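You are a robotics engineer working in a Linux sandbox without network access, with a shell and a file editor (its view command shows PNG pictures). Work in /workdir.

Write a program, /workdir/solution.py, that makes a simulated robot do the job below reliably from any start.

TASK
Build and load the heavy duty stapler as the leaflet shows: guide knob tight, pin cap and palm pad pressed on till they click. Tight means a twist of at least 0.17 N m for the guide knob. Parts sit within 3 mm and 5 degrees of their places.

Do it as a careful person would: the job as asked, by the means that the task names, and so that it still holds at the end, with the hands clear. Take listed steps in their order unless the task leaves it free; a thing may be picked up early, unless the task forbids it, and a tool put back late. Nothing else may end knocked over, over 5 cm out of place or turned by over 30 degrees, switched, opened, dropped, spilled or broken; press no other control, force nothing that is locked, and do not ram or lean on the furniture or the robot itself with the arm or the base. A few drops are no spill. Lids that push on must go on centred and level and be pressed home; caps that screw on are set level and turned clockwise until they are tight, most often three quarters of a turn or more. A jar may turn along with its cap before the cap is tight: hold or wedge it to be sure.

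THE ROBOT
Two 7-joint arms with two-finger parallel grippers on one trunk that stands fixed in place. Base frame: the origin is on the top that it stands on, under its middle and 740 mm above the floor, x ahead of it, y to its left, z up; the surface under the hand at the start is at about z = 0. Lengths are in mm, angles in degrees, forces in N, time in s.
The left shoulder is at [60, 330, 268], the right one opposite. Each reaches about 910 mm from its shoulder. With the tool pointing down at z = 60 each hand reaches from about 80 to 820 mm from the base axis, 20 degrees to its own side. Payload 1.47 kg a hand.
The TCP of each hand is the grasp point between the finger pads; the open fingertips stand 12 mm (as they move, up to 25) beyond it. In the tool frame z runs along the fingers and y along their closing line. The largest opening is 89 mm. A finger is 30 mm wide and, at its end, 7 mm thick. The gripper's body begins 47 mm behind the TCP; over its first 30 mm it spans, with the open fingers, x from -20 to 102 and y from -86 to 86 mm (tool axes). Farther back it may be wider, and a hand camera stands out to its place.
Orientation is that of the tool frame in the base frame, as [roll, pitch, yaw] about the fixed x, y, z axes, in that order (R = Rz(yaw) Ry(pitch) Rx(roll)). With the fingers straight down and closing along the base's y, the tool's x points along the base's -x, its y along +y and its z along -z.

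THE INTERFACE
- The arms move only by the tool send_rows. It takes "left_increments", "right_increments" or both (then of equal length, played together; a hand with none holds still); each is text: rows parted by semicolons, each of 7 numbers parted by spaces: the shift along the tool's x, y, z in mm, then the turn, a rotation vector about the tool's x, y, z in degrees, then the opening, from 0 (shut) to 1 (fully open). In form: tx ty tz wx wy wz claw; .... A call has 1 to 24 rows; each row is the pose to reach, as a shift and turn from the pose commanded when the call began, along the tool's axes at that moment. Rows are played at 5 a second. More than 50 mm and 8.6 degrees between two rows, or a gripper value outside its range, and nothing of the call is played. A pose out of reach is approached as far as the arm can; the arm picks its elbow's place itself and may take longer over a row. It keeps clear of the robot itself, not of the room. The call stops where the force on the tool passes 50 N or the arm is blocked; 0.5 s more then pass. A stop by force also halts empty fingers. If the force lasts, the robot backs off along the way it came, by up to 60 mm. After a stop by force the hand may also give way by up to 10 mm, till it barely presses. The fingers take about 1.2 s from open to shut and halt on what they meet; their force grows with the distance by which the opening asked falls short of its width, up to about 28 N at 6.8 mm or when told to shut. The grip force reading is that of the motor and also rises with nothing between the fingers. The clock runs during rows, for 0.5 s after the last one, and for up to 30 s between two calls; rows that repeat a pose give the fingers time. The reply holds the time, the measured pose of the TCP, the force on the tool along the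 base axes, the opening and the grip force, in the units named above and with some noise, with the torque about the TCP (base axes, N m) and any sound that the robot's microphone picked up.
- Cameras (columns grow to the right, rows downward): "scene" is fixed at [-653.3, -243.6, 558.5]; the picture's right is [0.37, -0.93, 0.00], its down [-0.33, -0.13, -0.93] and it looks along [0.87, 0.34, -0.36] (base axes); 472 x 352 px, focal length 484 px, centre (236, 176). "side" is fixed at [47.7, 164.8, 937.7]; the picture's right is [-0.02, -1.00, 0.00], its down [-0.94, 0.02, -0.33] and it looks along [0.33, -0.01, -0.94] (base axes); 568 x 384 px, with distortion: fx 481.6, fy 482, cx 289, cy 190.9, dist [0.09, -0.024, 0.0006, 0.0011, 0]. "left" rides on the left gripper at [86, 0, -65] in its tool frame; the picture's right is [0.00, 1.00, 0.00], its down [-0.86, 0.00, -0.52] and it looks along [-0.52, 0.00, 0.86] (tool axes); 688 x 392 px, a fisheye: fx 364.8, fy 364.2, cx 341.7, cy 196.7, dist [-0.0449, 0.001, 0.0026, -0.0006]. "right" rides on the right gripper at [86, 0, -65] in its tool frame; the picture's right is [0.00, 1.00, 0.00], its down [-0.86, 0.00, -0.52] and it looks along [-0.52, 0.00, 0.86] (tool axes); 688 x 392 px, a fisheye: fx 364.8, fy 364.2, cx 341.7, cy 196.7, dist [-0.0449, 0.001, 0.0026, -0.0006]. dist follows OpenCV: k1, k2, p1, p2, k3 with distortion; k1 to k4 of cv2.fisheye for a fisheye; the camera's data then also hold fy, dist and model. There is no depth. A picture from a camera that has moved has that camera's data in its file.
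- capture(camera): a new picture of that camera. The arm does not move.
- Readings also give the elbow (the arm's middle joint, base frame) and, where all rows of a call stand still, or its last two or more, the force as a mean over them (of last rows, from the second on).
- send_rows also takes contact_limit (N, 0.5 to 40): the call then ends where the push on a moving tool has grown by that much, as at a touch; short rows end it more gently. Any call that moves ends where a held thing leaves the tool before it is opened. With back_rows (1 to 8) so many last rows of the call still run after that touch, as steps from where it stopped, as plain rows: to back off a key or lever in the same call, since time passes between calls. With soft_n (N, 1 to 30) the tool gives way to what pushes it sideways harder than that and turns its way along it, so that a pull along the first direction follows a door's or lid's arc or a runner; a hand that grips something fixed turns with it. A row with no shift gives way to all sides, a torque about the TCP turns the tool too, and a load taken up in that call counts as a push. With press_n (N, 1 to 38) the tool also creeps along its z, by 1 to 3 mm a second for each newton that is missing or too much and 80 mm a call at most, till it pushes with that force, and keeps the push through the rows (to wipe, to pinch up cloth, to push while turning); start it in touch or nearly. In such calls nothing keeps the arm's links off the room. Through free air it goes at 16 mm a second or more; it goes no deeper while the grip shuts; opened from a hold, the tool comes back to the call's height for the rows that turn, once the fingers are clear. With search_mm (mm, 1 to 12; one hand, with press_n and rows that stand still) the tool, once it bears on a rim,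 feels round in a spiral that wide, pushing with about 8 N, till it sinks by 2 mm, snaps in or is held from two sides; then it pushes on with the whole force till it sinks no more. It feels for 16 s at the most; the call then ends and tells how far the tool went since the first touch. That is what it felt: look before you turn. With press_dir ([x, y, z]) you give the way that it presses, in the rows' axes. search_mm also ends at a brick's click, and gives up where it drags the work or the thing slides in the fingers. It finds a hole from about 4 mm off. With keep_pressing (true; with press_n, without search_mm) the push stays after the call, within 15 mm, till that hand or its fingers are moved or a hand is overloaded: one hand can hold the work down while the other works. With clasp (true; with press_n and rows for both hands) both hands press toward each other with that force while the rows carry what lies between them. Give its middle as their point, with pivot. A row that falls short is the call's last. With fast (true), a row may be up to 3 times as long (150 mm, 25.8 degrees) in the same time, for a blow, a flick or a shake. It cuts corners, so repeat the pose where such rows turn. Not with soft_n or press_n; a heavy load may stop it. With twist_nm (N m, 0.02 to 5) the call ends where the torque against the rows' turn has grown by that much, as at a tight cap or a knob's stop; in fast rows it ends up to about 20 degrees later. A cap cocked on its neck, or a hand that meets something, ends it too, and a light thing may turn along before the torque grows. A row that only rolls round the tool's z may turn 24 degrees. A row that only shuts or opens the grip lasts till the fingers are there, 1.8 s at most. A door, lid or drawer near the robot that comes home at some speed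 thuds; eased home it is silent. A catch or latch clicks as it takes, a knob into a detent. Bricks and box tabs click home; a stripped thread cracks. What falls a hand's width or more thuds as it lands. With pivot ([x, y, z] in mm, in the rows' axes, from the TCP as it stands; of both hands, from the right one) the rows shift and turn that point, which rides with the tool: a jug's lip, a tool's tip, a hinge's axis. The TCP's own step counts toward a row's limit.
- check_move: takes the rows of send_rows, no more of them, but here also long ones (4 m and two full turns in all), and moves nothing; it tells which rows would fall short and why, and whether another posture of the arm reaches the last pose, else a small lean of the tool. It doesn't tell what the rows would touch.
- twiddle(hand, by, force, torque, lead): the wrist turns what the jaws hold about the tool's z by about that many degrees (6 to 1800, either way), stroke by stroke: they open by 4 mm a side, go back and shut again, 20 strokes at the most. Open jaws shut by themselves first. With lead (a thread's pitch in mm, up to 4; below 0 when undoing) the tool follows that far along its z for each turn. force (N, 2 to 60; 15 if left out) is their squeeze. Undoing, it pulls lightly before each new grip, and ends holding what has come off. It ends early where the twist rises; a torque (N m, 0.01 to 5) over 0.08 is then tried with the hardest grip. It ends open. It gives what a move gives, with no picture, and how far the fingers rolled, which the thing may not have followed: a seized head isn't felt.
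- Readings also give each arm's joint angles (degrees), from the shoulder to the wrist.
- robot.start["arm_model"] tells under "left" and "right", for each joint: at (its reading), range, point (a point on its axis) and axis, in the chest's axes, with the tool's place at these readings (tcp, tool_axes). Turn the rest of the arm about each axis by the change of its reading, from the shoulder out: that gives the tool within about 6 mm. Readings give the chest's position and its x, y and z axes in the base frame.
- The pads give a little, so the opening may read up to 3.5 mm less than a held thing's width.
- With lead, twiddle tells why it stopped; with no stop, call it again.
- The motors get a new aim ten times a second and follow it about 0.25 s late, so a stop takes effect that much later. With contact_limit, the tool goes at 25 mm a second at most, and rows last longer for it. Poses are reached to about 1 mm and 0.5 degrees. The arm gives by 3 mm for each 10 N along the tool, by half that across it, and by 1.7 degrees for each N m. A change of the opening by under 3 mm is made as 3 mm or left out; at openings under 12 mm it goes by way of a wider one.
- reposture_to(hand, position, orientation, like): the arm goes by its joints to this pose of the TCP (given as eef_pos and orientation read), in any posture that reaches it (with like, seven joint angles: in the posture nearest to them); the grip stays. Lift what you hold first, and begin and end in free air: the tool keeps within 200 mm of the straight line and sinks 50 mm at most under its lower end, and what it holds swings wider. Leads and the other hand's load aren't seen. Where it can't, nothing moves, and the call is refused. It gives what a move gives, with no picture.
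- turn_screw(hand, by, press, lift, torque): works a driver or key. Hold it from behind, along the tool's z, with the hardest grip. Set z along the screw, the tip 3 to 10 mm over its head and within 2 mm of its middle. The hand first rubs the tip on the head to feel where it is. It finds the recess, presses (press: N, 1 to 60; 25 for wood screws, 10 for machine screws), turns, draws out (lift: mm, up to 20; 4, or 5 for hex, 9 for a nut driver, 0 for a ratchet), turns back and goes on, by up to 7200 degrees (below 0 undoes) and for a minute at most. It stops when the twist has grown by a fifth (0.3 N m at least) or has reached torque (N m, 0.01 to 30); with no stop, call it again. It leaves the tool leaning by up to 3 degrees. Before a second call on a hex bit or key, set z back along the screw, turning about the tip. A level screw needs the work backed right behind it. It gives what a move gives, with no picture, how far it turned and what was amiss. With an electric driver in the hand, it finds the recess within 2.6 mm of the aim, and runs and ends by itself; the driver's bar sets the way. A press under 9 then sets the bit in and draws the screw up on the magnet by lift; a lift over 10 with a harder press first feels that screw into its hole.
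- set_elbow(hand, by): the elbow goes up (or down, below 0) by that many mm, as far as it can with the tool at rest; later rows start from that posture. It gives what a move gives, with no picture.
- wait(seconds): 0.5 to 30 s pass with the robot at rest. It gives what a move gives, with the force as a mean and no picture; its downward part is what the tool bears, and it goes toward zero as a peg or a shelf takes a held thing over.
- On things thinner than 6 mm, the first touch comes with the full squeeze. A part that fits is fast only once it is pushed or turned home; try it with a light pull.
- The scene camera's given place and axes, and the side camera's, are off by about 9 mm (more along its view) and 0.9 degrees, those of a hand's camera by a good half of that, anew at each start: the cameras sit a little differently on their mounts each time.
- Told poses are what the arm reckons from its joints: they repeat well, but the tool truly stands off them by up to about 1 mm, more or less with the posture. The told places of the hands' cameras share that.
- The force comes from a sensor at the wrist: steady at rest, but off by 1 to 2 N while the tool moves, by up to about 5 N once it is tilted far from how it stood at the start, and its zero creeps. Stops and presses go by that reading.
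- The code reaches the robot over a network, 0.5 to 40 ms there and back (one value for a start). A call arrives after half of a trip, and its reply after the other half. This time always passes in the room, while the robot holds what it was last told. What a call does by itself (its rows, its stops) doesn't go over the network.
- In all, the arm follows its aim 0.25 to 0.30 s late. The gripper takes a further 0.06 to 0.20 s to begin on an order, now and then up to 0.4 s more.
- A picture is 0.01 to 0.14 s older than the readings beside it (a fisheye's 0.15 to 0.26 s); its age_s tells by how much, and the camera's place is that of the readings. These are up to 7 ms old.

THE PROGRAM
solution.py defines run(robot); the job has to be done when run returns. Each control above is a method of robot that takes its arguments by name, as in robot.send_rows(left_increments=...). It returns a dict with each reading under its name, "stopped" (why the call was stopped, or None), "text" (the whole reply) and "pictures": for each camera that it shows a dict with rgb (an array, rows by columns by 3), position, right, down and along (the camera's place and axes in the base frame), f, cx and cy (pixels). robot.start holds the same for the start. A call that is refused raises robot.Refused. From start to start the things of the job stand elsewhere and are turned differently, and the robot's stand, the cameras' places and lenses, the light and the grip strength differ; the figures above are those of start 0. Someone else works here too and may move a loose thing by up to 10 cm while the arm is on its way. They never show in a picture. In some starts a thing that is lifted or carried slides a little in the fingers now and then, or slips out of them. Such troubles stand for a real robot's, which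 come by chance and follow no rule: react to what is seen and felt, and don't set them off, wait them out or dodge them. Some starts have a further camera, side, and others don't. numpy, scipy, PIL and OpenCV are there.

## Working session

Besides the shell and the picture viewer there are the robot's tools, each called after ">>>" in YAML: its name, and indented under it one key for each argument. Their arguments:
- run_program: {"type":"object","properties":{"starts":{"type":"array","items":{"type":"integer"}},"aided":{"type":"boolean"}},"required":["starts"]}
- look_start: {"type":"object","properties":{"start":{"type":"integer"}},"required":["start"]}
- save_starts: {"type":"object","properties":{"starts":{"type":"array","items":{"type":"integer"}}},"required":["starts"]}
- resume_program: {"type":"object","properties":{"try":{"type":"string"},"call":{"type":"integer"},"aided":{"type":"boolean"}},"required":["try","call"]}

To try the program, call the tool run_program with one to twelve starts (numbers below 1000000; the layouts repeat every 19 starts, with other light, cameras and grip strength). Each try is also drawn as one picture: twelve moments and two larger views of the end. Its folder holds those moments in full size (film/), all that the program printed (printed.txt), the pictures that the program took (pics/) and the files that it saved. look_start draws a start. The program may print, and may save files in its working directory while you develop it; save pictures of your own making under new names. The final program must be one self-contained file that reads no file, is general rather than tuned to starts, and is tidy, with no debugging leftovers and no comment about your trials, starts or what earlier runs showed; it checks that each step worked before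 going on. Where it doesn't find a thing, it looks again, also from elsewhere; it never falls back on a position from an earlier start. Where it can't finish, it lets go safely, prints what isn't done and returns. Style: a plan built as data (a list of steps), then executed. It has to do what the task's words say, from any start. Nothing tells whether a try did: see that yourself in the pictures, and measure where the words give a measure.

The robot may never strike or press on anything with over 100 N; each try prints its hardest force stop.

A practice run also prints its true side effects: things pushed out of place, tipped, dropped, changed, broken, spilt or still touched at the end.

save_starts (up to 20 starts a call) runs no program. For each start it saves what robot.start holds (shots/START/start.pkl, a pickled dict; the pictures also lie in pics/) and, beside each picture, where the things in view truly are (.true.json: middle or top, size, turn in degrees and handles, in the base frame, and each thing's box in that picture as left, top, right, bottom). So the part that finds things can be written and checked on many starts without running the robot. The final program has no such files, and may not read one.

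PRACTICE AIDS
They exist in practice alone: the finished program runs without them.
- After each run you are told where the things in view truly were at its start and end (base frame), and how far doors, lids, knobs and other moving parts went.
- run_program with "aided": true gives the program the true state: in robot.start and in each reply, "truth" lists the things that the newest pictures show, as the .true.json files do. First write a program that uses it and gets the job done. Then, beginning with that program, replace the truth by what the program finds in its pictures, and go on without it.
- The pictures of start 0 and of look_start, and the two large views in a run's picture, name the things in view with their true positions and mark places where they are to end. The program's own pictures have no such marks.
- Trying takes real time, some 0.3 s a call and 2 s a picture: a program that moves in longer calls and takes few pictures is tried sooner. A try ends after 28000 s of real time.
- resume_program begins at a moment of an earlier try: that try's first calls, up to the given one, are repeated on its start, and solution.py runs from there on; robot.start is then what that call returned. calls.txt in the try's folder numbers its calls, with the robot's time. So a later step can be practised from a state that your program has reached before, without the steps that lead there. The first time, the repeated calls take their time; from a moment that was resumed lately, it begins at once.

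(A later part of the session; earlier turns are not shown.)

```bash
cd /workdir && cat src/45_find.py
```

```text
# ---------------------------------------------------------------- finding things

FREE = np.array([5, 5, 5, 10, 10, 10.0])
LEVEL = np.array([5, 5, 5, 0.02, 0.02, 10])
SURFACES = (0.0, 8.0)
PROBES = 80


def mark_of(sighting):
    return sighting[0]


def agreement(shape, place, views):
    """A mark of about 1 for a good match: are the shape's edges seen, and its paints in its outline but not round it?

    In front of something of like paint, the edges count for the paint too.
    """
    edges, inside, outside = np.array([0, shape.radius / 2]), np.array([0, 0, 10.0]), np.array([0, 10.0])
    points, normals = shape.faces[shape.probes, :3], shape.faces[shape.probes, 3:]
    halo, paints = points + (4 + shape.radius / 15) * normals, shape.paints[shape.probes]
    for view in views:
        matches = view.match_edges(shape, place, 1.2)
        if matches:
            weights = matches.lengths * np.where(matches.contour, 1, 0.3)
            edges += weights @ (matches.strengths * np.exp(-0.5 * matches.offsets ** 2)), weights.sum()
        eye = apply(inv(place), view.eye)
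        sight = unit(eye - points)
        facing = dot(normals, sight)
        mirrors_table = (paints == "steel") & ((2 * facing[:, None] * normals - sight) @ place[2, :3] < 0)
        shown = (facing > 0.1) & ~mirrors_table & ~shape.hides(points, eye)
        beside = ~shape.hides(2 * halo - eye, eye, 2.0)
        in_sight = view.sees(apply(place, points))[0]
        for paint in set(paints):
            k = shown & (paints == paint)
            votes, told = view.votes(apply(place, points[k]), paint)
            inside += np.array([votes, in_sight[k] & ~told, np.where(in_sight[k], 1, 0.15)]) @ facing[k]
            votes, told = view.votes(apply(place, halo[beside & (paints == paint)]), paint)
            outside += np.maximum(votes, 0).sum(), told.sum()
    edges = edges[0] / edges[1]
    agreement.last = np.array([edges, inside[0] / inside[2], outside[0] / outside[1]])  # DEV
    return edges + (0.5 * inside[0] + 0.8 * edges * inside[1]) / inside[2] - 0.7 * outside[0] / outside[1]


class Volume:
    """A box of voxels, each holding how far the views agree that it has one of the shape's paints."""

    def __init__(self, shape, views, low, high, step):
        self.low, self.step = np.asarray(low, float), step
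        axes = [np.arange(a, b, step) for a, b in zip(low, high)]
        self.size, points = np.array([len(a) for a in axes]), grid(*axes)
        paints = list(dict.fromkeys(shape.paints[shape.probes]))
        self.layers = []
        for paint in paints:
            total, count = sum(np.array(view.votes(points, paint)) for view in views)
            self.layers.append(ndimage.gaussian_filter(((total - 0.5) / (count + 1)).reshape(self.size), 0.7))
        self.layers = np.array(self.layers)
        k = shape.probes[np.linspace(0, len(shape.probes) - 1, PROBES).astype(int)]
        halo = shape.faces[k, :3] + 14 * shape.faces[k, 3:]
        self.outside, self.normals = shape.distance(halo) > 10, shape.faces[k, 3:]
        self.probes = np.vstack([shape.faces[k, :3], halo])
        self.layer = np.array([paints.index(p) for p in shape.paints[np.r_[k, k]]])

    def peaks(self, radius, count):
        """The middles of the most marked blobs of about that radius."""
        sigma = np.clip(radius / 4, 3, 10) / self.step
        smooth = ndimage.gaussian_filter(np.maximum(self.layers[0] + 0.4, 0), (sigma, sigma, min(sigma, 1)))
        smooth -= 0.7 * ndimage.uniform_filter(smooth, (round(12 * sigma), round(12 * sigma), 1))
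        top = smooth.max(2)
        spots = np.argwhere(top == ndimage.maximum_filter(top, round(4 * sigma) + 1))
        heights = top[tuple(spots.T)]
        spots = spots[np.argsort(-heights)[:min(count, max(1, np.sum(heights > 0.3 * heights.max())))]]
        return self.low + self.step * np.c_[spots, smooth.argmax(2)[tuple(spots.T)]]

    def values(self, places):
        points = self.probes @ places[:, :3, :3].transpose(0, 2, 1) + places[:, None, :3, 3]
        i, j, k = np.clip(np.int32((points - self.low) / self.step + 0.5), 0, self.size - 1).transpose(2, 0, 1)
        values = self.layers[self.layer, i, j, k]
        sideways = self.outside & (np.abs(places[:, 2, :3] @ self.normals.T) < 0.6)
        return values[:, :PROBES].mean(1) - 0.4 * (values[:, PROBES:] * sideways).sum(1) / (sideways.sum(1) + 0.1)

    def climb(self, places, strides, chance):
        """Let each pose wander uphill in ever smaller steps; gives the poses and their values."""
        values = self.values(places)
        for scale in np.geomspace(1, 0.08, 70):
            steps, trials = chance.normal(size=(len(places), 6)) * strides * scale, places.copy()
            trials[:, :3, 3] += steps[:, :3]
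            trials[:, :3, :3] = Rotation.from_rotvec(steps[:, 3:], degrees=True).as_matrix() @ places[:, :3, :3]
            new = self.values(trials)
            places, values = np.where((new > values)[:, None, None], trials, places), np.maximum(new, values)
        return places, values


class Search:
    """The search for one shape in some views, among known bodies.  A sighting is a (mark, pose) pair."""

    def __init__(self, shape, views, bodies, tumbles=True):
        self.shape, self.bodies, self.tumbles = shape, bodies, tumbles
        self.views = [view.among(bodies) for view in views]
        self.chance = np.random.default_rng(0)

    def judge(self, guess, leeway, spreads=(4, 3, 2, 1.5, 1.2)):
        """Fit the shape from a guess and mark the result; one that floats, sinks in or lies oddly loses."""
        place = fit(self.shape, guess, self.views, leeway, spreads)
        gap = abs(clearance(apply(place, self.shape.skin), self.bodies).min()) * self.tumbles
        return (agreement(self.shape, place, self.views) - 0.03 * np.clip(gap - 1.5, 0, 15) - 0.06 * (leeway is FREE)
                + 0.02 * place[2, :3] @ self.shape.ups[0]), place

    def guesses(self, volume, spot):
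        """Likely poses round a spot, each with the leeway that it has."""
        shape, found = self.shape, []
        lies = [(swing(up, Z), z - (shape.corners @ up).min()) for up in shape.ups for z in SURFACES[:1 + self.tumbles]]
        for lie, height in lies + [(lies[0][0], None), (None, None)] * self.tumbles:
            if lie is None:
                places = np.array([pose(spot, axes) for axes in Rotation.random(48, self.chance).as_matrix()])
            else:
                places = np.array([pose(spot) @ turn(a * Z) @ lie for a in range(0, 360, 15)])
            if height is not None:
                places[:, 2, 3] = height
            strides = np.r_[1, 1, height is None, lie is None, lie is None, 1] * np.repeat([shape.radius / 5, 20], 3)
            places, values = volume.climb(places, strides, self.chance)
            kept = []
            for k in np.argsort(-values):
                if len(kept) < (4 if lie is None else 2) and not any(
                        np.all(np.less(shape.apart(places[k], places[j]), (shape.radius / 4, 22))) for j in kept):
                    kept.append(k)
            found += [(values[k], places[k], FREE if lie is None else LEVEL) for k in kept]
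        best = max(value for value, _, _ in found)
        return [(place, leeway) for value, place, leeway in found if value > best - 0.3]

    def scan(self, low, high, step, spots):
        """The best sighting at each of the likeliest spots between two corners, the best first."""
        volume = Volume(self.shape, self.views, low, high, step)
        spreads = (9, 7, 5) * (not self.tumbles) + (4, 3, 2, 1.5, 1.2)
        return sorted((max((self.judge(*guess, spreads) for guess in self.guesses(volume, spot)), key=mark_of)
                       for spot in volume.peaks(self.shape.radius, spots)), key=mark_of, reverse=True)

    def polish(self, sighting):
        """Try to better a sighting by turning it over, and by moving it along and about each of its axes."""
        shape, best = self.shape, sighting
        strides = np.diag(np.r_[np.clip((shape.high - shape.low) / 10, 2.5, 4), [min(12, 300 / shape.radius)] * 3])
        flips = np.eye(6)[3:] * 180
        lengthwise = [s * k * strides[1] for k in range(2, int(shape.radius / 18)) for s in SIDES]
        for step in [*flips, *(k * stride for k in (1, -1, 2.5, -2.5) for stride in strides), *lengthwise, *flips]:
            guess = best[1] @ nudged(np.eye(4), step)
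            ups = (guess[:3, :3] @ shape.twins[:, :3, :3] @ shape.ups.T).transpose(0, 2, 1).reshape(-1, 3)
            levelling = turn_of(swing(ups[np.argmax(ups[:, 2])], Z))
            if norm(levelling) < 15:
                best = max(best, self.judge(nudged(guess, np.r_[0, 0, 0, levelling]), LEVEL), key=mark_of)
            if norm(levelling) > 1.5:
                best = max(best, self.judge(guess, FREE), key=mark_of)
        return best if best[0] < sighting[0] + 0.04 else self.polish(best)


def find_leaflet(views, bodies, base):
    """The pose of the leaflet, which stands behind the stapler's base."""
    views = [view.among(bodies) for view in views]
    volume = Volume(LEAFLET, views, base[:3, 3] + (-450, 80, 2), base[:3, 3] + (450, 330, 8), 5)
    places = np.array([base @ shift(x, y) @ turn(a * Z)
                       for x, y, a in grid(range(-200, 201, 10), range(230, 350, 5), range(-16, 17, 2))])
    return fit(LEAFLET, places[np.argmax(volume.values(places))], views, (1, 1, 0.02, 0.002, 0.002, 1), (9, 7, 5, 3, 2))


def find_in_fingers(shape, place, view):
    """The mark and pose of a held part that was at that pose and may have slid or swung between the pads."""
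    across, up = view.tool[:3, 1], way_out(view.tool)
    skin = apply(place, shape.skin)
    gaps = view.fingers.distance(apply(inv(view.tool), skin))
    pivot = pose(skin[gaps < gaps.min() + 1].mean(0), np.c_[np.cross(across, up), across, up])
    sightings = []
    for drop, swung in grid([0, 2, 4, 6, 9], [0, -5, 5, -11, 11, -18, 18, -27, 27]):
        moved = pivot @ shift(z=-drop) @ turn(swung * Y)
        for cost, leeway in ((0, (0.1, 0.1, 5, 0.1, 0.1, 0.1)), (0.02, (0.1, 0.1, 5, 0.1, 10, 0.1)), (0.06, (5, 0.1, 5, 0.1, 10, 3))):
            if cost or not swung:
                found = fit(shape, moved @ inv(pivot) @ place, [view], leeway, pivot=moved)
                sightings.append((agreement(shape, found, [view]) - cost - np.dot(apart(place, found), (0.004, 0.002)), found))
    return max(sightings, key=mark_of)
```

```bash
cd /workdir && cat src/50_grasp.py src/60_scene.py
```

```text
# ---------------------------------------------------------------- choosing a grasp

@dataclass
class Pinch:
    """A way to take a part: the fingers close along `across` on its `width`, round `point`.

    depths: how far the fingertips may pass the point.  slides: how far the fingers' middle may lie beside it.
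    The first of each is the best.  lean: how far the tool may turn about `across` from the direction `ahead`
    when the part is fitted; below zero, the pinch only serves to turn the part up.
    """
    point: tuple
    across: np.ndarray
    width: float
    depths: tuple
    slides: tuple = (0, -5, 5, -9, 9, -12, 12)
    lean: float = 70
    ahead: tuple = (0, 0, -1)

    def tools(self, fitting):
        """Each tool pose in the part's frame, with its cost."""
        rolls = [roll for roll in range(-170, 181, 10) if abs(roll) <= self.lean or not fitting]
        for side, roll, (i, depth), slide in itertools.product(SIDES, rolls, enumerate(self.depths), self.slides):
            along = apply(turn(roll * self.across), self.ahead)
            beside = np.cross(self.across, along)
            place = self.point + (depth - reach_of(self.width)) * along + slide * beside
            yield pose(place, np.c_[side * beside, side * self.across, along]), 6 * i + abs(abs(slide) - self.slides[0])


@dataclass
class Grasp:
    """How to take a part: the tool's pose in the part's frame, and the part's pose where it is let go."""
    cost: float
    tool: np.ndarray
    goal: np.ndarray
    width: float
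    opening: float


def way_out(tool):
    """The steepest direction in which open fingers slide off what is between them."""
    return unit(Z - tool[2, 1] * tool[:3, 1])


def awkwardness(tools, points):
    """A cost for each tool pose: for its lean, and a high one where it brings these of its points to the table."""
    lean = angle(tools[:, :3, 2], -Z)
    low = (tools[:, 2, :3] @ points.T).min(1) + tools[:, 2, 3]
    return lean ** 2 / 100 + 4 * (tools[:, 0, 0] - tools[:, 1, 0] + 1.5) + 1000 * ((low < 1) | (lean > 72))


class Planner:
    """Chooses how to take a part from its place so that the hand is free both there and where it lets go."""

    def __init__(self, arm, shape, place, bodies):
        self.arm, self.shape, self.place, self.bodies = arm, shape, place, bodies
        self.twins = shape.twins[::10 if len(shape.twins) > 10 else 1]

    def free(self, part, tool, width, opening):
        points = apply(tool, hand_skin(width, opening))
        points = np.vstack([points + back * way_out(tool) for back in (0, 15, 35)])
        if clearance(points, [*self.bodies, (self.shape, part)], 1.0).min() < 1:
            return False
        return all(self.arm.reaches(shift(z=up) @ tool, self.bodies) for up in (0, 100))

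    def easiest(self, parts, costs, tool, width, gaps):
        """The cheapest of a part's poses at which the hand is free: its cost, its index and the opening."""
        for cost, k, gap in sorted((cost + 15 * i, k, gap) for k, cost in enumerate(costs) for i, gap in enumerate(gaps)):
            if cost < 1000 and self.free(parts[k], parts[k] @ tool, width, min(OPEN, width + gap)):
                return cost, k, min(OPEN, width + gap)
        return np.inf, None, None

    def best(self, pinches, goals, goal_costs=0.0, fitting=True):
        """The best grasp by which the part can be brought to one of these poses, or None."""
        sources, options, best = self.place @ self.twins, [], None
        for rank, pinch in enumerate(pinches):
            hull = Solid(hand_skin(pinch.width, pinch.width)).corners
            for tool, cost in pinch.tools(fitting):
                here, there = awkwardness(sources @ tool, hull), awkwardness(goals @ tool, hull) + goal_costs
                options.append((cost + 10 * rank, here, there, tool, pinch.width))
        options.sort(key=lambda option: option[0] + option[1].min() + option[2].min())
        for cost, here, there, tool, width in options:
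            if cost + here.min() + there.min() > (best.cost - 3 if best else 1000):
                break
            here, i, opening = self.easiest(sources, here, tool, width, (14, 7))
            there, j, _ = self.easiest(goals, there if opening else [], tool, width, (6,))
            if cost + here + there < (best.cost if best else 1000):
                best = Grasp(cost + here + there, self.twins[i] @ tool, goals[j] @ inv(self.twins[i]), width, opening)
        return best

    def free_spot(self):
        """A spot on the table near the part with room round it."""
        spots = grid(np.arange(-760, -440, 20), np.arange(-80, 260, 20), [4])
        room = np.min([shape.distance(apply(inv(place), spots), far=self.shape.radius + 70)
                       for shape, place in self.bodies], axis=0)
        return spots[np.argmax(room - 0.05 * norm(spots - self.place[:3, 3], axis=1))] * (1, 1, 0)

    def to_table(self, pinches, must_turn):
        """The best grasp to set the part on the table: the right way up, nearer to that, or else just in the open."""
        spot, upright, goals, costs = self.free_spot(), self.shape.ups[0], [], []
        now = angle(self.place[:3, :3] @ self.twins[:, :3, :3] @ upright, Z).min()
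        tilts = [0 * X] + [a * axis for a in (-24, -12, 12, 24) for axis in (X, Y)]
        for up, tilt, drop in itertools.product(self.shape.ups, tilts, (0, 4, 8)):
            gain = now - angle(up, upright)
            cost = 0 if up @ upright > 0.99 else 60 if gain > 40 else 130 if gain > -20 and not must_turn else None
            if cost is not None:
                lie = turn(tilt) @ swing(up, Z)
                place = pose(spot + (drop - apply(lie, self.shape.corners)[:, 2].min()) * Z)
                goals += [place @ turn(facing * Z) @ lie for facing in range(0, 360, 45)]
                costs += [cost + tilt @ tilt / 4 + 8 * drop] * 8
        return self.best(pinches, np.array(goals), np.array(costs), fitting=False)


# ---------------------------------------------------------------- what stands where

# Places of the camera from which it takes in the whole bench, each with the tool's facing and lean.
SURVEY = [((-620, 60, 330), 180, 20), ((-560, 230, 330), 180, 25), ((-420, 130, 330), 180, 15),
          ((-200, 130, 330), 180, 28), ((-340, 230, 330), 90, 12), ((-540, 200, 330), 90, 15),
          ((-440, 40, 330), 15, 15), ((-250, 130, 330), 0, 10)]
# Places of the camera as seen from a thing that it looks at, each with the tool's lean.
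CLOSE_UPS = [((80, 60, 140), 0), ((15, 0, 160), 15), ((80, -60, 140), 0), ((125, 0, 115), -20)]
FIXTURES = {"robot": ROOM, "base": BASE, "leaflet": LEAFLET, "wall": WALL,
            "small board": SMALL_BOARD, "long board": LONG_BOARD}
SURE, LIKELY = 0.65, 0.38


class Scene:
    """The poses of all things, kept up to date through one hand's camera."""

    def __init__(self, hand, parts):
        self.hand, self.shapes = hand, FIXTURES | parts
        self.camera = Camera(hand.readings["pictures"][hand.name], hand.pose)
        self.places, self.fitted, self.surveys = {"robot": TO_BENCH}, [], 0

    def bodies(self, *but):
        return [(self.shapes[name], place) for name, place in self.places.items() if name not in but]

    def search(self, name, views, more=()):
        return Search(self.shapes[name], views, [*self.bodies(name), *more], tumbles=name not in FIXTURES)

    def picture(self):
        hand = self.hand
        hand.call("wait", seconds=0.5)
        return View(self.camera, hand.robot.capture(camera=hand.name)["pictures"][hand.name]["rgb"], hand.pose, hand.width)

    def look(self, eye, facing, lean):
        """A view from there, or None if the hand cannot get there."""
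        hand, tool = self.hand, pose(eye) @ downward(facing, lean) @ pose(-self.camera.mount[:3, 3])
        if clearance(apply(tool, hand_skin(0, OPEN)), self.bodies()).min() < 20 or not hand.arm.reaches(tool, self.bodies()):
            return None
        try:
            hand.travel(tool, self.bodies())
        except NoWay:
            return None
        if hand.opening < OPEN:
            hand.grip(OPEN)
        return self.picture()

    def close_views(self, point, facing=180):
        """Three views of a point from near by and from different sides, with about that facing."""
        views = []
        for scale, aside in sorted(grid([1, 1.2, 1.45, 1.8], [0, -30, -60, -90, -135, -180, 30, 90]),
                                   key=lambda c: c[0] + abs(c[1]) / 300):
            for eye, lean in CLOSE_UPS:
                eye = scale * apply(turn((facing + aside) * Z), eye)
                if all(angle(eye, view.eye - point) > 24 for view in views):
                    views += filter(None, [self.look(point + eye, facing + aside, lean)])
                if len(views) == 3:
                    return views
        raise Trouble("the camera cannot get near")

    def move_base(self, place):
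        change = place @ inv(self.places.setdefault("base", place))
        for name in ["base", *self.fitted]:
            self.places[name] = change @ self.places[name]

    def set_up(self, views, low, high):
        """Learn the table's colour and the camera's mount, and find the things that stay where they are."""
        table = grid(np.arange(-750, -100, 10), np.arange(-130, 0, 10), [0])
        sights = [(view, *view.among(self.bodies()).sees(table)) for view in views]
        self.camera.table = np.median(np.vstack([tones_of(view.rgb)[rows[seen], columns[seen], :2]
                                                 for view, seen, columns, rows in sights]), axis=0)
        fit_fingers(self.camera, views)
        mount = self.camera.mount
        for _, guess in self.search("base", views).scan(low, high, 6, 8):
            base = fit_mount(self.camera, views, guess, np.geomspace(8, 1.2, 14))
            if self.search("base", views).judge(base, LEVEL)[0] > SURE:
                break
            self.camera.mount = mount
        else:
            raise Trouble("the base is not to be seen")
        self.move_base(base)
        self.places["leaflet"] = self.places["wall"] = find_leaflet(views, self.bodies(), base)
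        for name in ("small board", "long board"):
            board = self.search(name, views).scan(low, high, 6, 4)[0][1]
            self.places[name] = pose(board[:3, 3] * (1, 1, 0)) @ turn(((heading(board[:, 0]) + 90) % 180 - 90) * Z)

    def calibrate(self, views):
        """Refine the camera's mount on close views of the base."""
        for spot, facing in (((0, 60, 40), 0), ((0, -40, 20), 90), ((0, -40, 20), 180)):
            views = views + self.close_views(apply(self.places["base"], spot), facing)
        self.move_base(fit_mount(self.camera, views, self.places["base"], np.geomspace(4, 1.2, 8)))

    def survey(self):
        """Look over the whole bench, each time from other places, and find whatever is not where it was."""
        aside = apply(turn(130 * self.surveys * Z), (-50, 0, 25)) * min(self.surveys, 1)
        margin = 60 * min(self.surveys, 2)
        low, high = (-800 - margin, -170, 2), (-20, 400 + margin, 45)
        self.surveys += 1
        views = [view for eye, facing, lean in SURVEY if (view := self.look(eye + aside, facing, lean))]
        first = "base" not in self.places
        if first:
            self.set_up(views, low, high)
        else:
            search = Search(BASE, views, self.bodies("base", *self.fitted), tumbles=False)
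            self.move_base(max(search.judge(self.places["base"], LEVEL), *search.scan(low, high, 6, 4), key=mark_of)[1])
        loose = [name for name in self.shapes if name not in FIXTURES and name not in self.fitted]
        for name in loose:
            if name in self.places and self.search(name, views).judge(self.places[name], FREE / 50)[0] < SURE:
                del self.places[name]
        for long in (True, False):
            self.find([name for name in loose if name not in self.places and (self.shapes[name].radius > 100) == long],
                      views, low, np.add(high, 40 * long * Z))
        if first:
            self.calibrate(views)

    def find(self, names, views, low, high):
        """Find these parts; where two claim one spot, the better mark wins and the other is sought again."""
        def seek(name):
            search = self.search(name, views)
            return search.polish(search.scan(low, high, 4, 5)[0])

        found = {name: seek(name) for name in names}
        while found:
            name = max(found, key=lambda name: found[name][0])
            mark, place = found.pop(name)
            if mark > LIKELY:
                self.places[name] = place
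                for other, (mark, there) in found.items():
                    if mark < SURE or self.shapes[name].distance(apply(inv(place) @ there, self.shapes[other].skin)).min() < 0:
                        found[other] = seek(other)

    def examine(self, name, views):
        """The mark and pose of a part, from close views of where it should be."""
        search, place = self.search(name, views), self.places[name]
        reach = np.array([1, 1, 0]) * self.shapes[name].radius + (20, 20, 30)
        sightings = [search.judge(place, leeway) for leeway in (LEVEL, FREE)]
        sightings += search.scan(np.maximum(place[:3, 3] - reach, (-1e4, -1e4, 1)), place[:3, 3] + reach, max(2, reach[0] / 40), 1)
        return search.polish(max(sightings, key=mark_of))

    def locate(self, name):
        """Find out just where a part is; gives the close views that show it."""
        for _ in range(4):
            if name in self.places:
                views = self.close_views(self.places[name][:3, 3])
                mark, self.places[name] = self.examine(name, views)
                if mark > LIKELY:
                    return views
                del self.places[name]
            self.survey()
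        raise Trouble("it is not to be seen")
```

```bash
cd /workdir && cat src/70_job.py src/90_plan.py
```

```text
# ---------------------------------------------------------------- the work

PARKED = TO_BENCH @ shift(200, -200, 420) @ downward(180)
TIGHT, FIRM_TWIST = 0.17, 0.24
HARDEST_PRESS = 43.0


@dataclass
class Step:
    """One part's way into the stapler.

    home: its pose in the frame of the thing that it goes `on`.  way: the offsets from there that it passes, up to
    where it comes to rest under a light push.  play: how far from home it may end along the base.
    """
    name: str
    shape: Shape
    pinches: list
    on: str
    home: np.ndarray
    way: list
    actions: list
    play: float = 2.5


class Job:
    """The hands, what they know of the scene, and the actions that the steps are made of."""

    def __init__(self, robot, plan):
        readings = dict(robot.start)
        self.hand, self.helper = Hand(robot, "left", readings), Hand(robot, "right", readings)
        self.scene = Scene(self.hand, {step.name: step.shape for step in plan})
        self.grasp, self.source, self.backing = None, None, None

    def waypoints(self, step):
        """The places that the part passes, and at last its home."""
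        return apply(self.scene.places[step.on], step.home[:3, 3] + np.array([*step.way, (0, 0, 0)]))

    def on_its_way(self, step, place, first):
        """Whether a part at that pose is lined up between one of its waypoints and its home."""
        points = self.waypoints(step)
        return (norm(np.linspace(points[first], points[-1], 40) - place[:3, 3], axis=1).min() < 3
                and step.shape.apart(place, self.scene.places[step.on] @ step.home)[1] < 10)

    def held(self):
        return self.hand.pose @ inv(self.grasp.tool)

    def is_fast(self, step):
        """Whether the held part may already be screwed or clicked on."""
        return any(step.way[-1]) and self.on_its_way(step, self.held(), -2)

    def carry(self, step, place):
        load = apply(inv(self.grasp.tool), step.shape.skin[::5])
        self.hand.travel(place @ self.grasp.tool, self.scene.bodies(), load)

    def pick(self, step, grasp, views):
        hand, scene = self.hand, self.scene
        tool = scene.places[step.name] @ grasp.tool
        hand.grip(grasp.opening)
        hand.travel(pose(35 * way_out(tool)) @ tool, scene.bodies())
        search = scene.search(step.name, [*views, scene.picture()])
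        marks = [agreement(step.shape, scene.places[step.name], [view]) for view in search.views]
        if marks[-1] < 0.3 * np.mean(marks[:-1]):
            raise Trouble("it is no longer where it was")
        hand.move(tool, contact_limit=5)
        if apart(hand.pose, tool)[0] > 2.5:
            raise Trouble("the fingers met something")
        hand.grip(0)
        if abs(hand.width - grasp.width) > 3:
            raise Trouble("the fingers did not close on it")
        miss = step_between(inv(grasp.tool), inv(hand.pose) @ scene.places.pop(step.name))
        grasp.tool = inv(nudged(inv(grasp.tool), miss * (1, 0, 1, 0, 1, 0)))
        self.grasp, hand.held_width = grasp, hand.width
        self.source = self.held()
        if not self.is_fast(step):
            self.withdraw(step)

    def withdraw(self, step):
        """Draw the held part up from where it is, or back along its way."""
        hand, points = self.hand, self.waypoints(step)
        back = points[-3] - self.held()[:3, 3] if self.on_its_way(step, self.held(), -3) else np.zeros(3)
        if not hand.move(pose(back) @ hand.pose, pose(back + 20 * Z) @ hand.pose, contact_limit=9):
            raise Trouble("it does not come free")

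    def set_down(self, step, place):
        self.carry(step, shift(z=20) @ place)
        self.hand.weigh()
        self.hand.move(shift(z=-3) @ place @ self.grasp.tool, pace=2.5, contact_limit=3)
        self.let_go(step)

    def take(self, step):
        """Pick the part up so that it can be fitted; one that lies wrong for that is first turned up on the table."""
        for turns in range(6):
            views = self.scene.locate(step.name)
            planner = Planner(self.hand.arm, step.shape, self.scene.places[step.name], self.scene.bodies(step.name))
            homes = self.scene.places[step.on] @ pose(step.way[-1]) @ step.home @ planner.twins
            grasp = planner.best(step.pinches, homes)
            if grasp:
                return self.pick(step, grasp, views)
            grasp = planner.to_table(step.pinches, must_turn=turns > 0)
            if not grasp:
                raise Trouble("there is no room to take it")
            self.pick(step, grasp, views)
            self.set_down(step, grasp.goal)
        raise Trouble("it does not stay the right way up")

    def look_at_load(self, step):
        """See how the part sits in the fingers now; tells how far it has slid."""
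        view = self.scene.picture().among(self.scene.bodies())
        before = self.held()
        mark, place = find_in_fingers(step.shape, before, view)
        if mark < 0.1:
            raise Trouble("it sits askew in the fingers")
        self.grasp.tool = inv(place) @ self.hand.pose
        return apart(before, place)[0]

    def advance(self, step, goal, way, to_rest):
        """Bring the held part along `way` to the goal, feeling round for the opening if it catches.

        Gives the side offset at which it got there.
        """
        hand = self.hand

        def short():
            return (goal - self.held())[:3, 3] @ way

        def go(offset, **limits):
            return hand.move(pose(offset) @ goal @ self.grasp.tool, pace=2.5, **limits)

        rings = [apply(swing(Z, way) @ turn(a * Z), r * Y) for r, n in ((1.2, 6), (2.4, 10)) for a in np.arange(n) * 360 / n]
        offset, offsets, nearest = np.zeros(3), [], np.inf
        while True:
            if go(offset + 5 * to_rest * way, contact_limit=4) and to_rest and hand.wrench[:3] @ way > -1.5:
                raise Trouble("there is nothing for it to rest on")
            if short() > 1.8 and nearest == np.inf:
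                self.look_at_load(step)
            if short() < 1.8:
                return offset
            if short() < nearest - 1.5:
                nearest, offsets = short(), [offset + ring for ring in rings]
                if press({hand: way}, 7, lambda: short() < max(1.8, nearest - 2.5)):
                    offset = (self.held() - goal)[:3, 3] + short() * way
                    continue
                press({hand: way}, 0)
            hand.move(pose((short() - nearest - 3) * way) @ hand.pose)
            if not offsets or not go(offsets[0] - (nearest + 3) * way, contact_limit=4):
                raise Trouble(f"it catches {nearest:.0f} mm short")
            offset = offsets.pop(0)

    def seat(self, step):
        """Bring the held part along its way to where it rests."""
        if self.is_fast(step):
            return self.hand.weigh()
        points, axes, offset = self.waypoints(step)[:-1], self.grasp.goal[:3, :3], np.zeros(3)
        self.carry(step, pose(points[0], axes))
        if self.look_at_load(step) > 1:
            self.hand.move(pose(points[0], axes) @ self.grasp.tool)
        self.hand.weigh()
        for k, point in enumerate(points[1:], 1):
            offset += self.advance(step, pose(point + offset, axes), unit(point - points[k - 1]), k == len(points) - 1)

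    def let_go(self, step):
        hand = self.hand
        press({hand: -Z}, 0)
        self.scene.places[step.name] = self.held()
        hand.grip(self.grasp.width + 6)
        self.grasp = None
        hand.move(pose(40 * way_out(hand.pose)) @ hand.pose, pace=10)

    def screw_tight(self, step):
        """Turn the held knob clockwise, stroke by stroke, till it takes a firm twist."""
        hand = self.hand

        def roll(degrees, pace=23, **limits):
            angles = np.linspace(0, degrees, int(abs(degrees) / pace) + 2)[1:]
            return hand.nudge(*(np.r_[0, 0, 0, a * hand.pose[:3, 2]] for a in [*angles, degrees, degrees]), **limits)

        for _ in range(30):
            press({hand: -Z}, 4)
            if not roll(np.clip(hand.joints[6] + 100, 20, 180), twist_nm=0.1):
                twists = []
                while len(twists) < 6 or (len(twists) < 24 and 0.06 < np.mean(twists[-6:]) < FIRM_TWIST):
                    roll(2)
                    twists.append(-hand.wrench[3:] @ hand.pose[:3, 2])
                if np.mean(twists[-6:]) > TIGHT + 0.02:
                    return roll(-1)
            hand.grip(self.grasp.width + 10)
            roll(-np.clip(80 - hand.joints[6], 20, 180))
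            centre = self.waypoints(step)[-1] + (reach_of(self.grasp.width) + 3.5) * Z
            hand.move(pose(centre) @ downward(heading(hand.pose[:, 0])))
            hand.weigh()
            hand.grip(0)
            hand.held_width = self.grasp.width
        raise Trouble("it does not get tight")

    def back_pin(self, step):
        """Set the other hand's shut fingers against the pin's head."""
        base, helper = self.scene.places["base"], self.helper
        tool = fingertip_pose(apply(self.scene.places["hinge pin"], PIN.high * Z), -base[:3, 0], downward(325))
        self.backing = pose(14 * base[:3, 0] + 160 * Z) @ tool
        joints = helper.arm.posture(self.backing)
        if joints is None:
            raise Trouble("the right hand cannot reach the pin")
        helper.grip(0)
        helper.reposture(self.backing, joints)
        helper.move(shift(z=-120) @ self.backing)
        helper.move(shift(z=-160) @ self.backing, contact_limit=5)
        helper.weigh()
        helper.move(pose(-6 * base[:3, 0]) @ tool, pace=2, contact_limit=3)
        if apart(helper.pose, tool)[0] > 5:
            raise Trouble("the right hand did not find the pin's head")

    def stand_back(self, step=None):
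        if self.backing is not None:
            backing, self.backing = self.backing, None
            self.helper.move(pose(14 * self.scene.places["base"][:3, 0]) @ self.helper.pose, backing)
        self.helper.reposture(PARKED, self.helper.arm.posture(PARKED))

    def press_home(self, step):
        """Press on the part's top with shut fingers till it clicks."""
        hand = self.hand
        home = self.scene.places[step.on] @ step.home
        way, top = -home[:3, 2], self.waypoints(step)[-2] + step.shape.high[2] * home[:3, 2]
        tool = fingertip_pose(top, way, self.scene.places["base"] @ downward(180, -40 if way[2] > -0.5 else 0))
        hand.grip(0)
        hand.travel(pose(30 * Z - 12 * way) @ tool, self.scene.bodies())
        hand.move(pose(-12 * way) @ tool, contact_limit=5)
        hand.weigh()
        hand.move(pose(4 * way) @ tool, pace=2, contact_limit=3)
        pushes = {hand: way} | ({} if self.backing is None else {self.helper: -way})
        clicked = press(pushes, HARDEST_PRESS, lambda: "heard" in hand.readings or (hand.pose - tool)[:3, 3] @ way > 12)
        clicked = clicked and "heard" in hand.readings
        press(pushes, 0)
        hand.move(pose(-12 * way) @ hand.pose, pose(40 * Z - 12 * way) @ hand.pose, pace=10)
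        if not clicked:
            raise Trouble("it did not click")

    def check(self, step):
        """See that the part is at home."""
        scene = self.scene
        views = scene.close_views(self.waypoints(step)[-1])
        scene.move_base(scene.search("base", views).judge(scene.places["base"], LEVEL)[1])
        if step.on != "base":
            scene.places[step.on] = scene.search(step.on, views).judge(scene.places[step.on], FREE)[1]
        home = scene.places[step.name] = scene.places[step.on] @ step.home
        mark, scene.places[step.name] = scene.examine(step.name, views)
        distance, tilt = step.shape.apart(scene.places[step.name], home)
        if mark < 0.2 or distance > 2.8 or tilt > 5 or abs((scene.places[step.name] - home)[:, 3] @ scene.places["base"][:, 1]) > step.play:
            raise Trouble("it is not seen in its place")
        scene.fitted.append(step.name)

    def recover(self, step):
        """Get both hands empty and clear; a held part goes back to where it was taken from."""
        hand = self.hand
        if self.backing is not None:
            self.stand_back()
        if self.grasp and hand.held_width:
            try:
                if not self.is_fast(step):
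                    self.withdraw(step)
                    self.set_down(step, self.source)
            except Trouble as trouble:
                print(f"{step.name}: {trouble}")
            if self.grasp and hand.held_width:
                self.let_go(step)
        self.grasp = None
        hand.grip(max(hand.opening, hand.width + 6))
        hand.move(pose(30 * way_out(hand.pose)) @ hand.pose, pace=10)

    def fit_part(self, step, tries=8):
        """Carry out a step, afresh after each trouble; tells whether the part is in its place."""
        for attempt in range(tries + 1):
            try:
                if attempt:
                    self.recover(step)
                if attempt < tries:
                    for action in [*step.actions, Job.check]:
                        action(self, step)
                    return True
            except Trouble as trouble:
                print(f"{step.name}: {trouble}")
        return False


def fingertip_pose(point, way, orientation):
    """The pose, so turned, at which the shut fingers' foremost edge along `way` is at that point."""
    corners = fingers(0).corners @ orientation[:3, :3].T
    ahead = corners @ way
    return pose(point - corners[ahead > ahead.max() - 0.6].mean(0), orientation[:3, :3])


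# ---------------------------------------------------------------- the plan

LAY_IN = [Job.take, Job.seat, Job.let_go]
STRIP_PINCHES = [Pinch((0, 0, 5), X, 13, (3.5,)), Pinch((0, 0, 0), Y, 45, (4, 1, -2, -4))]
STRIP_WAY = [(0, 2.5, 36), (0, 2.5, 4), (0, 0, 4), (0, 0, 0)]

PLAN = [
    Step("anvil", ANVIL, [Pinch((0, 0, 0), Y, 26, (3, 1.5, 0)), Pinch((0, 0, 0), X, 36, (3, 1.5, 0))],
         "base", shift(0, -124, 23), [(0, 0, 22), (0, 0, 0)], LAY_IN),
    Step("paper guide", GUIDE, [Pinch((0, 0, -4), X, 80, (4, 1)), Pinch((0, 0, -2), Y, 28, (1.8,), (0, -26, 26))],
         "base", shift(0, -78, 23), [(0, 0, 30), (0, 0, 0)], LAY_IN),
    Step("guide knob", KNOB, [Pinch((0, 0, 7), X, 25.4, (9, 5, 2), (0,), lean=0), Pinch((0, 0, 7), X, 25.4, (5, 2, 0), lean=-1)],
         "base", shift(0, -78, 35), [(0, 0, 25), (0, 0, 6)],
         [Job.take, Job.seat, Job.screw_tight, Job.let_go]),
    Step("return spring", SPRING, [Pinch((0, 0, 6), X, 18, (7, 4))],
         "base", shift(0, -51, 36), [(0, 0, 30), (0, 0, 0)], LAY_IN),
    Step("magazine", MAGAZINE, [Pinch((0, 0, -3.5), X, 22, (6, 3))],
         "base", shift(0, 0, 64), [(0, 0, 40), (0, 0, 12), (0, 0, 0)], LAY_IN, play=1.2),
    Step("front strip", STRIP, STRIP_PINCHES, "magazine", shift(0, -98.2, 3), STRIP_WAY, LAY_IN),
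    Step("rear strip", STRIP, STRIP_PINCHES, "magazine", shift(0, -52.8, 3), STRIP_WAY, LAY_IN),
    Step("pusher", PUSHER, [Pinch((0, -21, 5), X, 13, (3.5,)), Pinch((0, 0, -4.5), Y, 72, (4, 1, -2))],
         "magazine", shift(0, 6.2, 3.5), [(0, 2.5, 34), (0, 2.5, 14), (0, 0, 14), (0, 0, 0)], LAY_IN),
    Step("lever", LEVER, [Pinch((0, 0, 7), X, 33, (8, 5))],
         "base", shift(0, -2.5, 89), [(0, 0, 42), (0, 0, 0)], LAY_IN, play=1.5),
    Step("hinge pin", PIN, [Pinch((0, 0, 28.5), X, 18.6, (8, 5), (12,), lean=20, ahead=(0, 1, 0))],
         "base", pose(HINGE + 1.6 * X) @ turn(90 * Y), [(68, 0, 30), (68, 0, 0), (0, 0, 0)], LAY_IN),
    Step("pin cap", CAP, [Pinch((0, 0, 2), X, 20, (5,), (10, -10, 0), lean=90)],
         "base", pose(HINGE - 31.5 * X) @ turn(-90 * Y), [(-22, 0, 25), (-22, 0, 0), (-1.8, 0, 0)],
         [Job.take, Job.back_pin, Job.seat, Job.let_go, Job.press_home, Job.stand_back]),
    Step("palm pad", PAD, [Pinch((0, 0, -2.5), X, 38, (3, 1.5))],
         "lever", shift(0, -117, 32.5), [(0, 0, 24), (0, 0, 2)], [*LAY_IN, Job.press_home]),
]


def run(robot):
    job = Job(robot, PLAN)
    job.stand_back()
    for k, step in enumerate(PLAN):
        if not job.fit_part(step):
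            print("Not done:", ", ".join(step.name for step in PLAN[k:]))
            return
    print("The stapler is built and loaded.")
```

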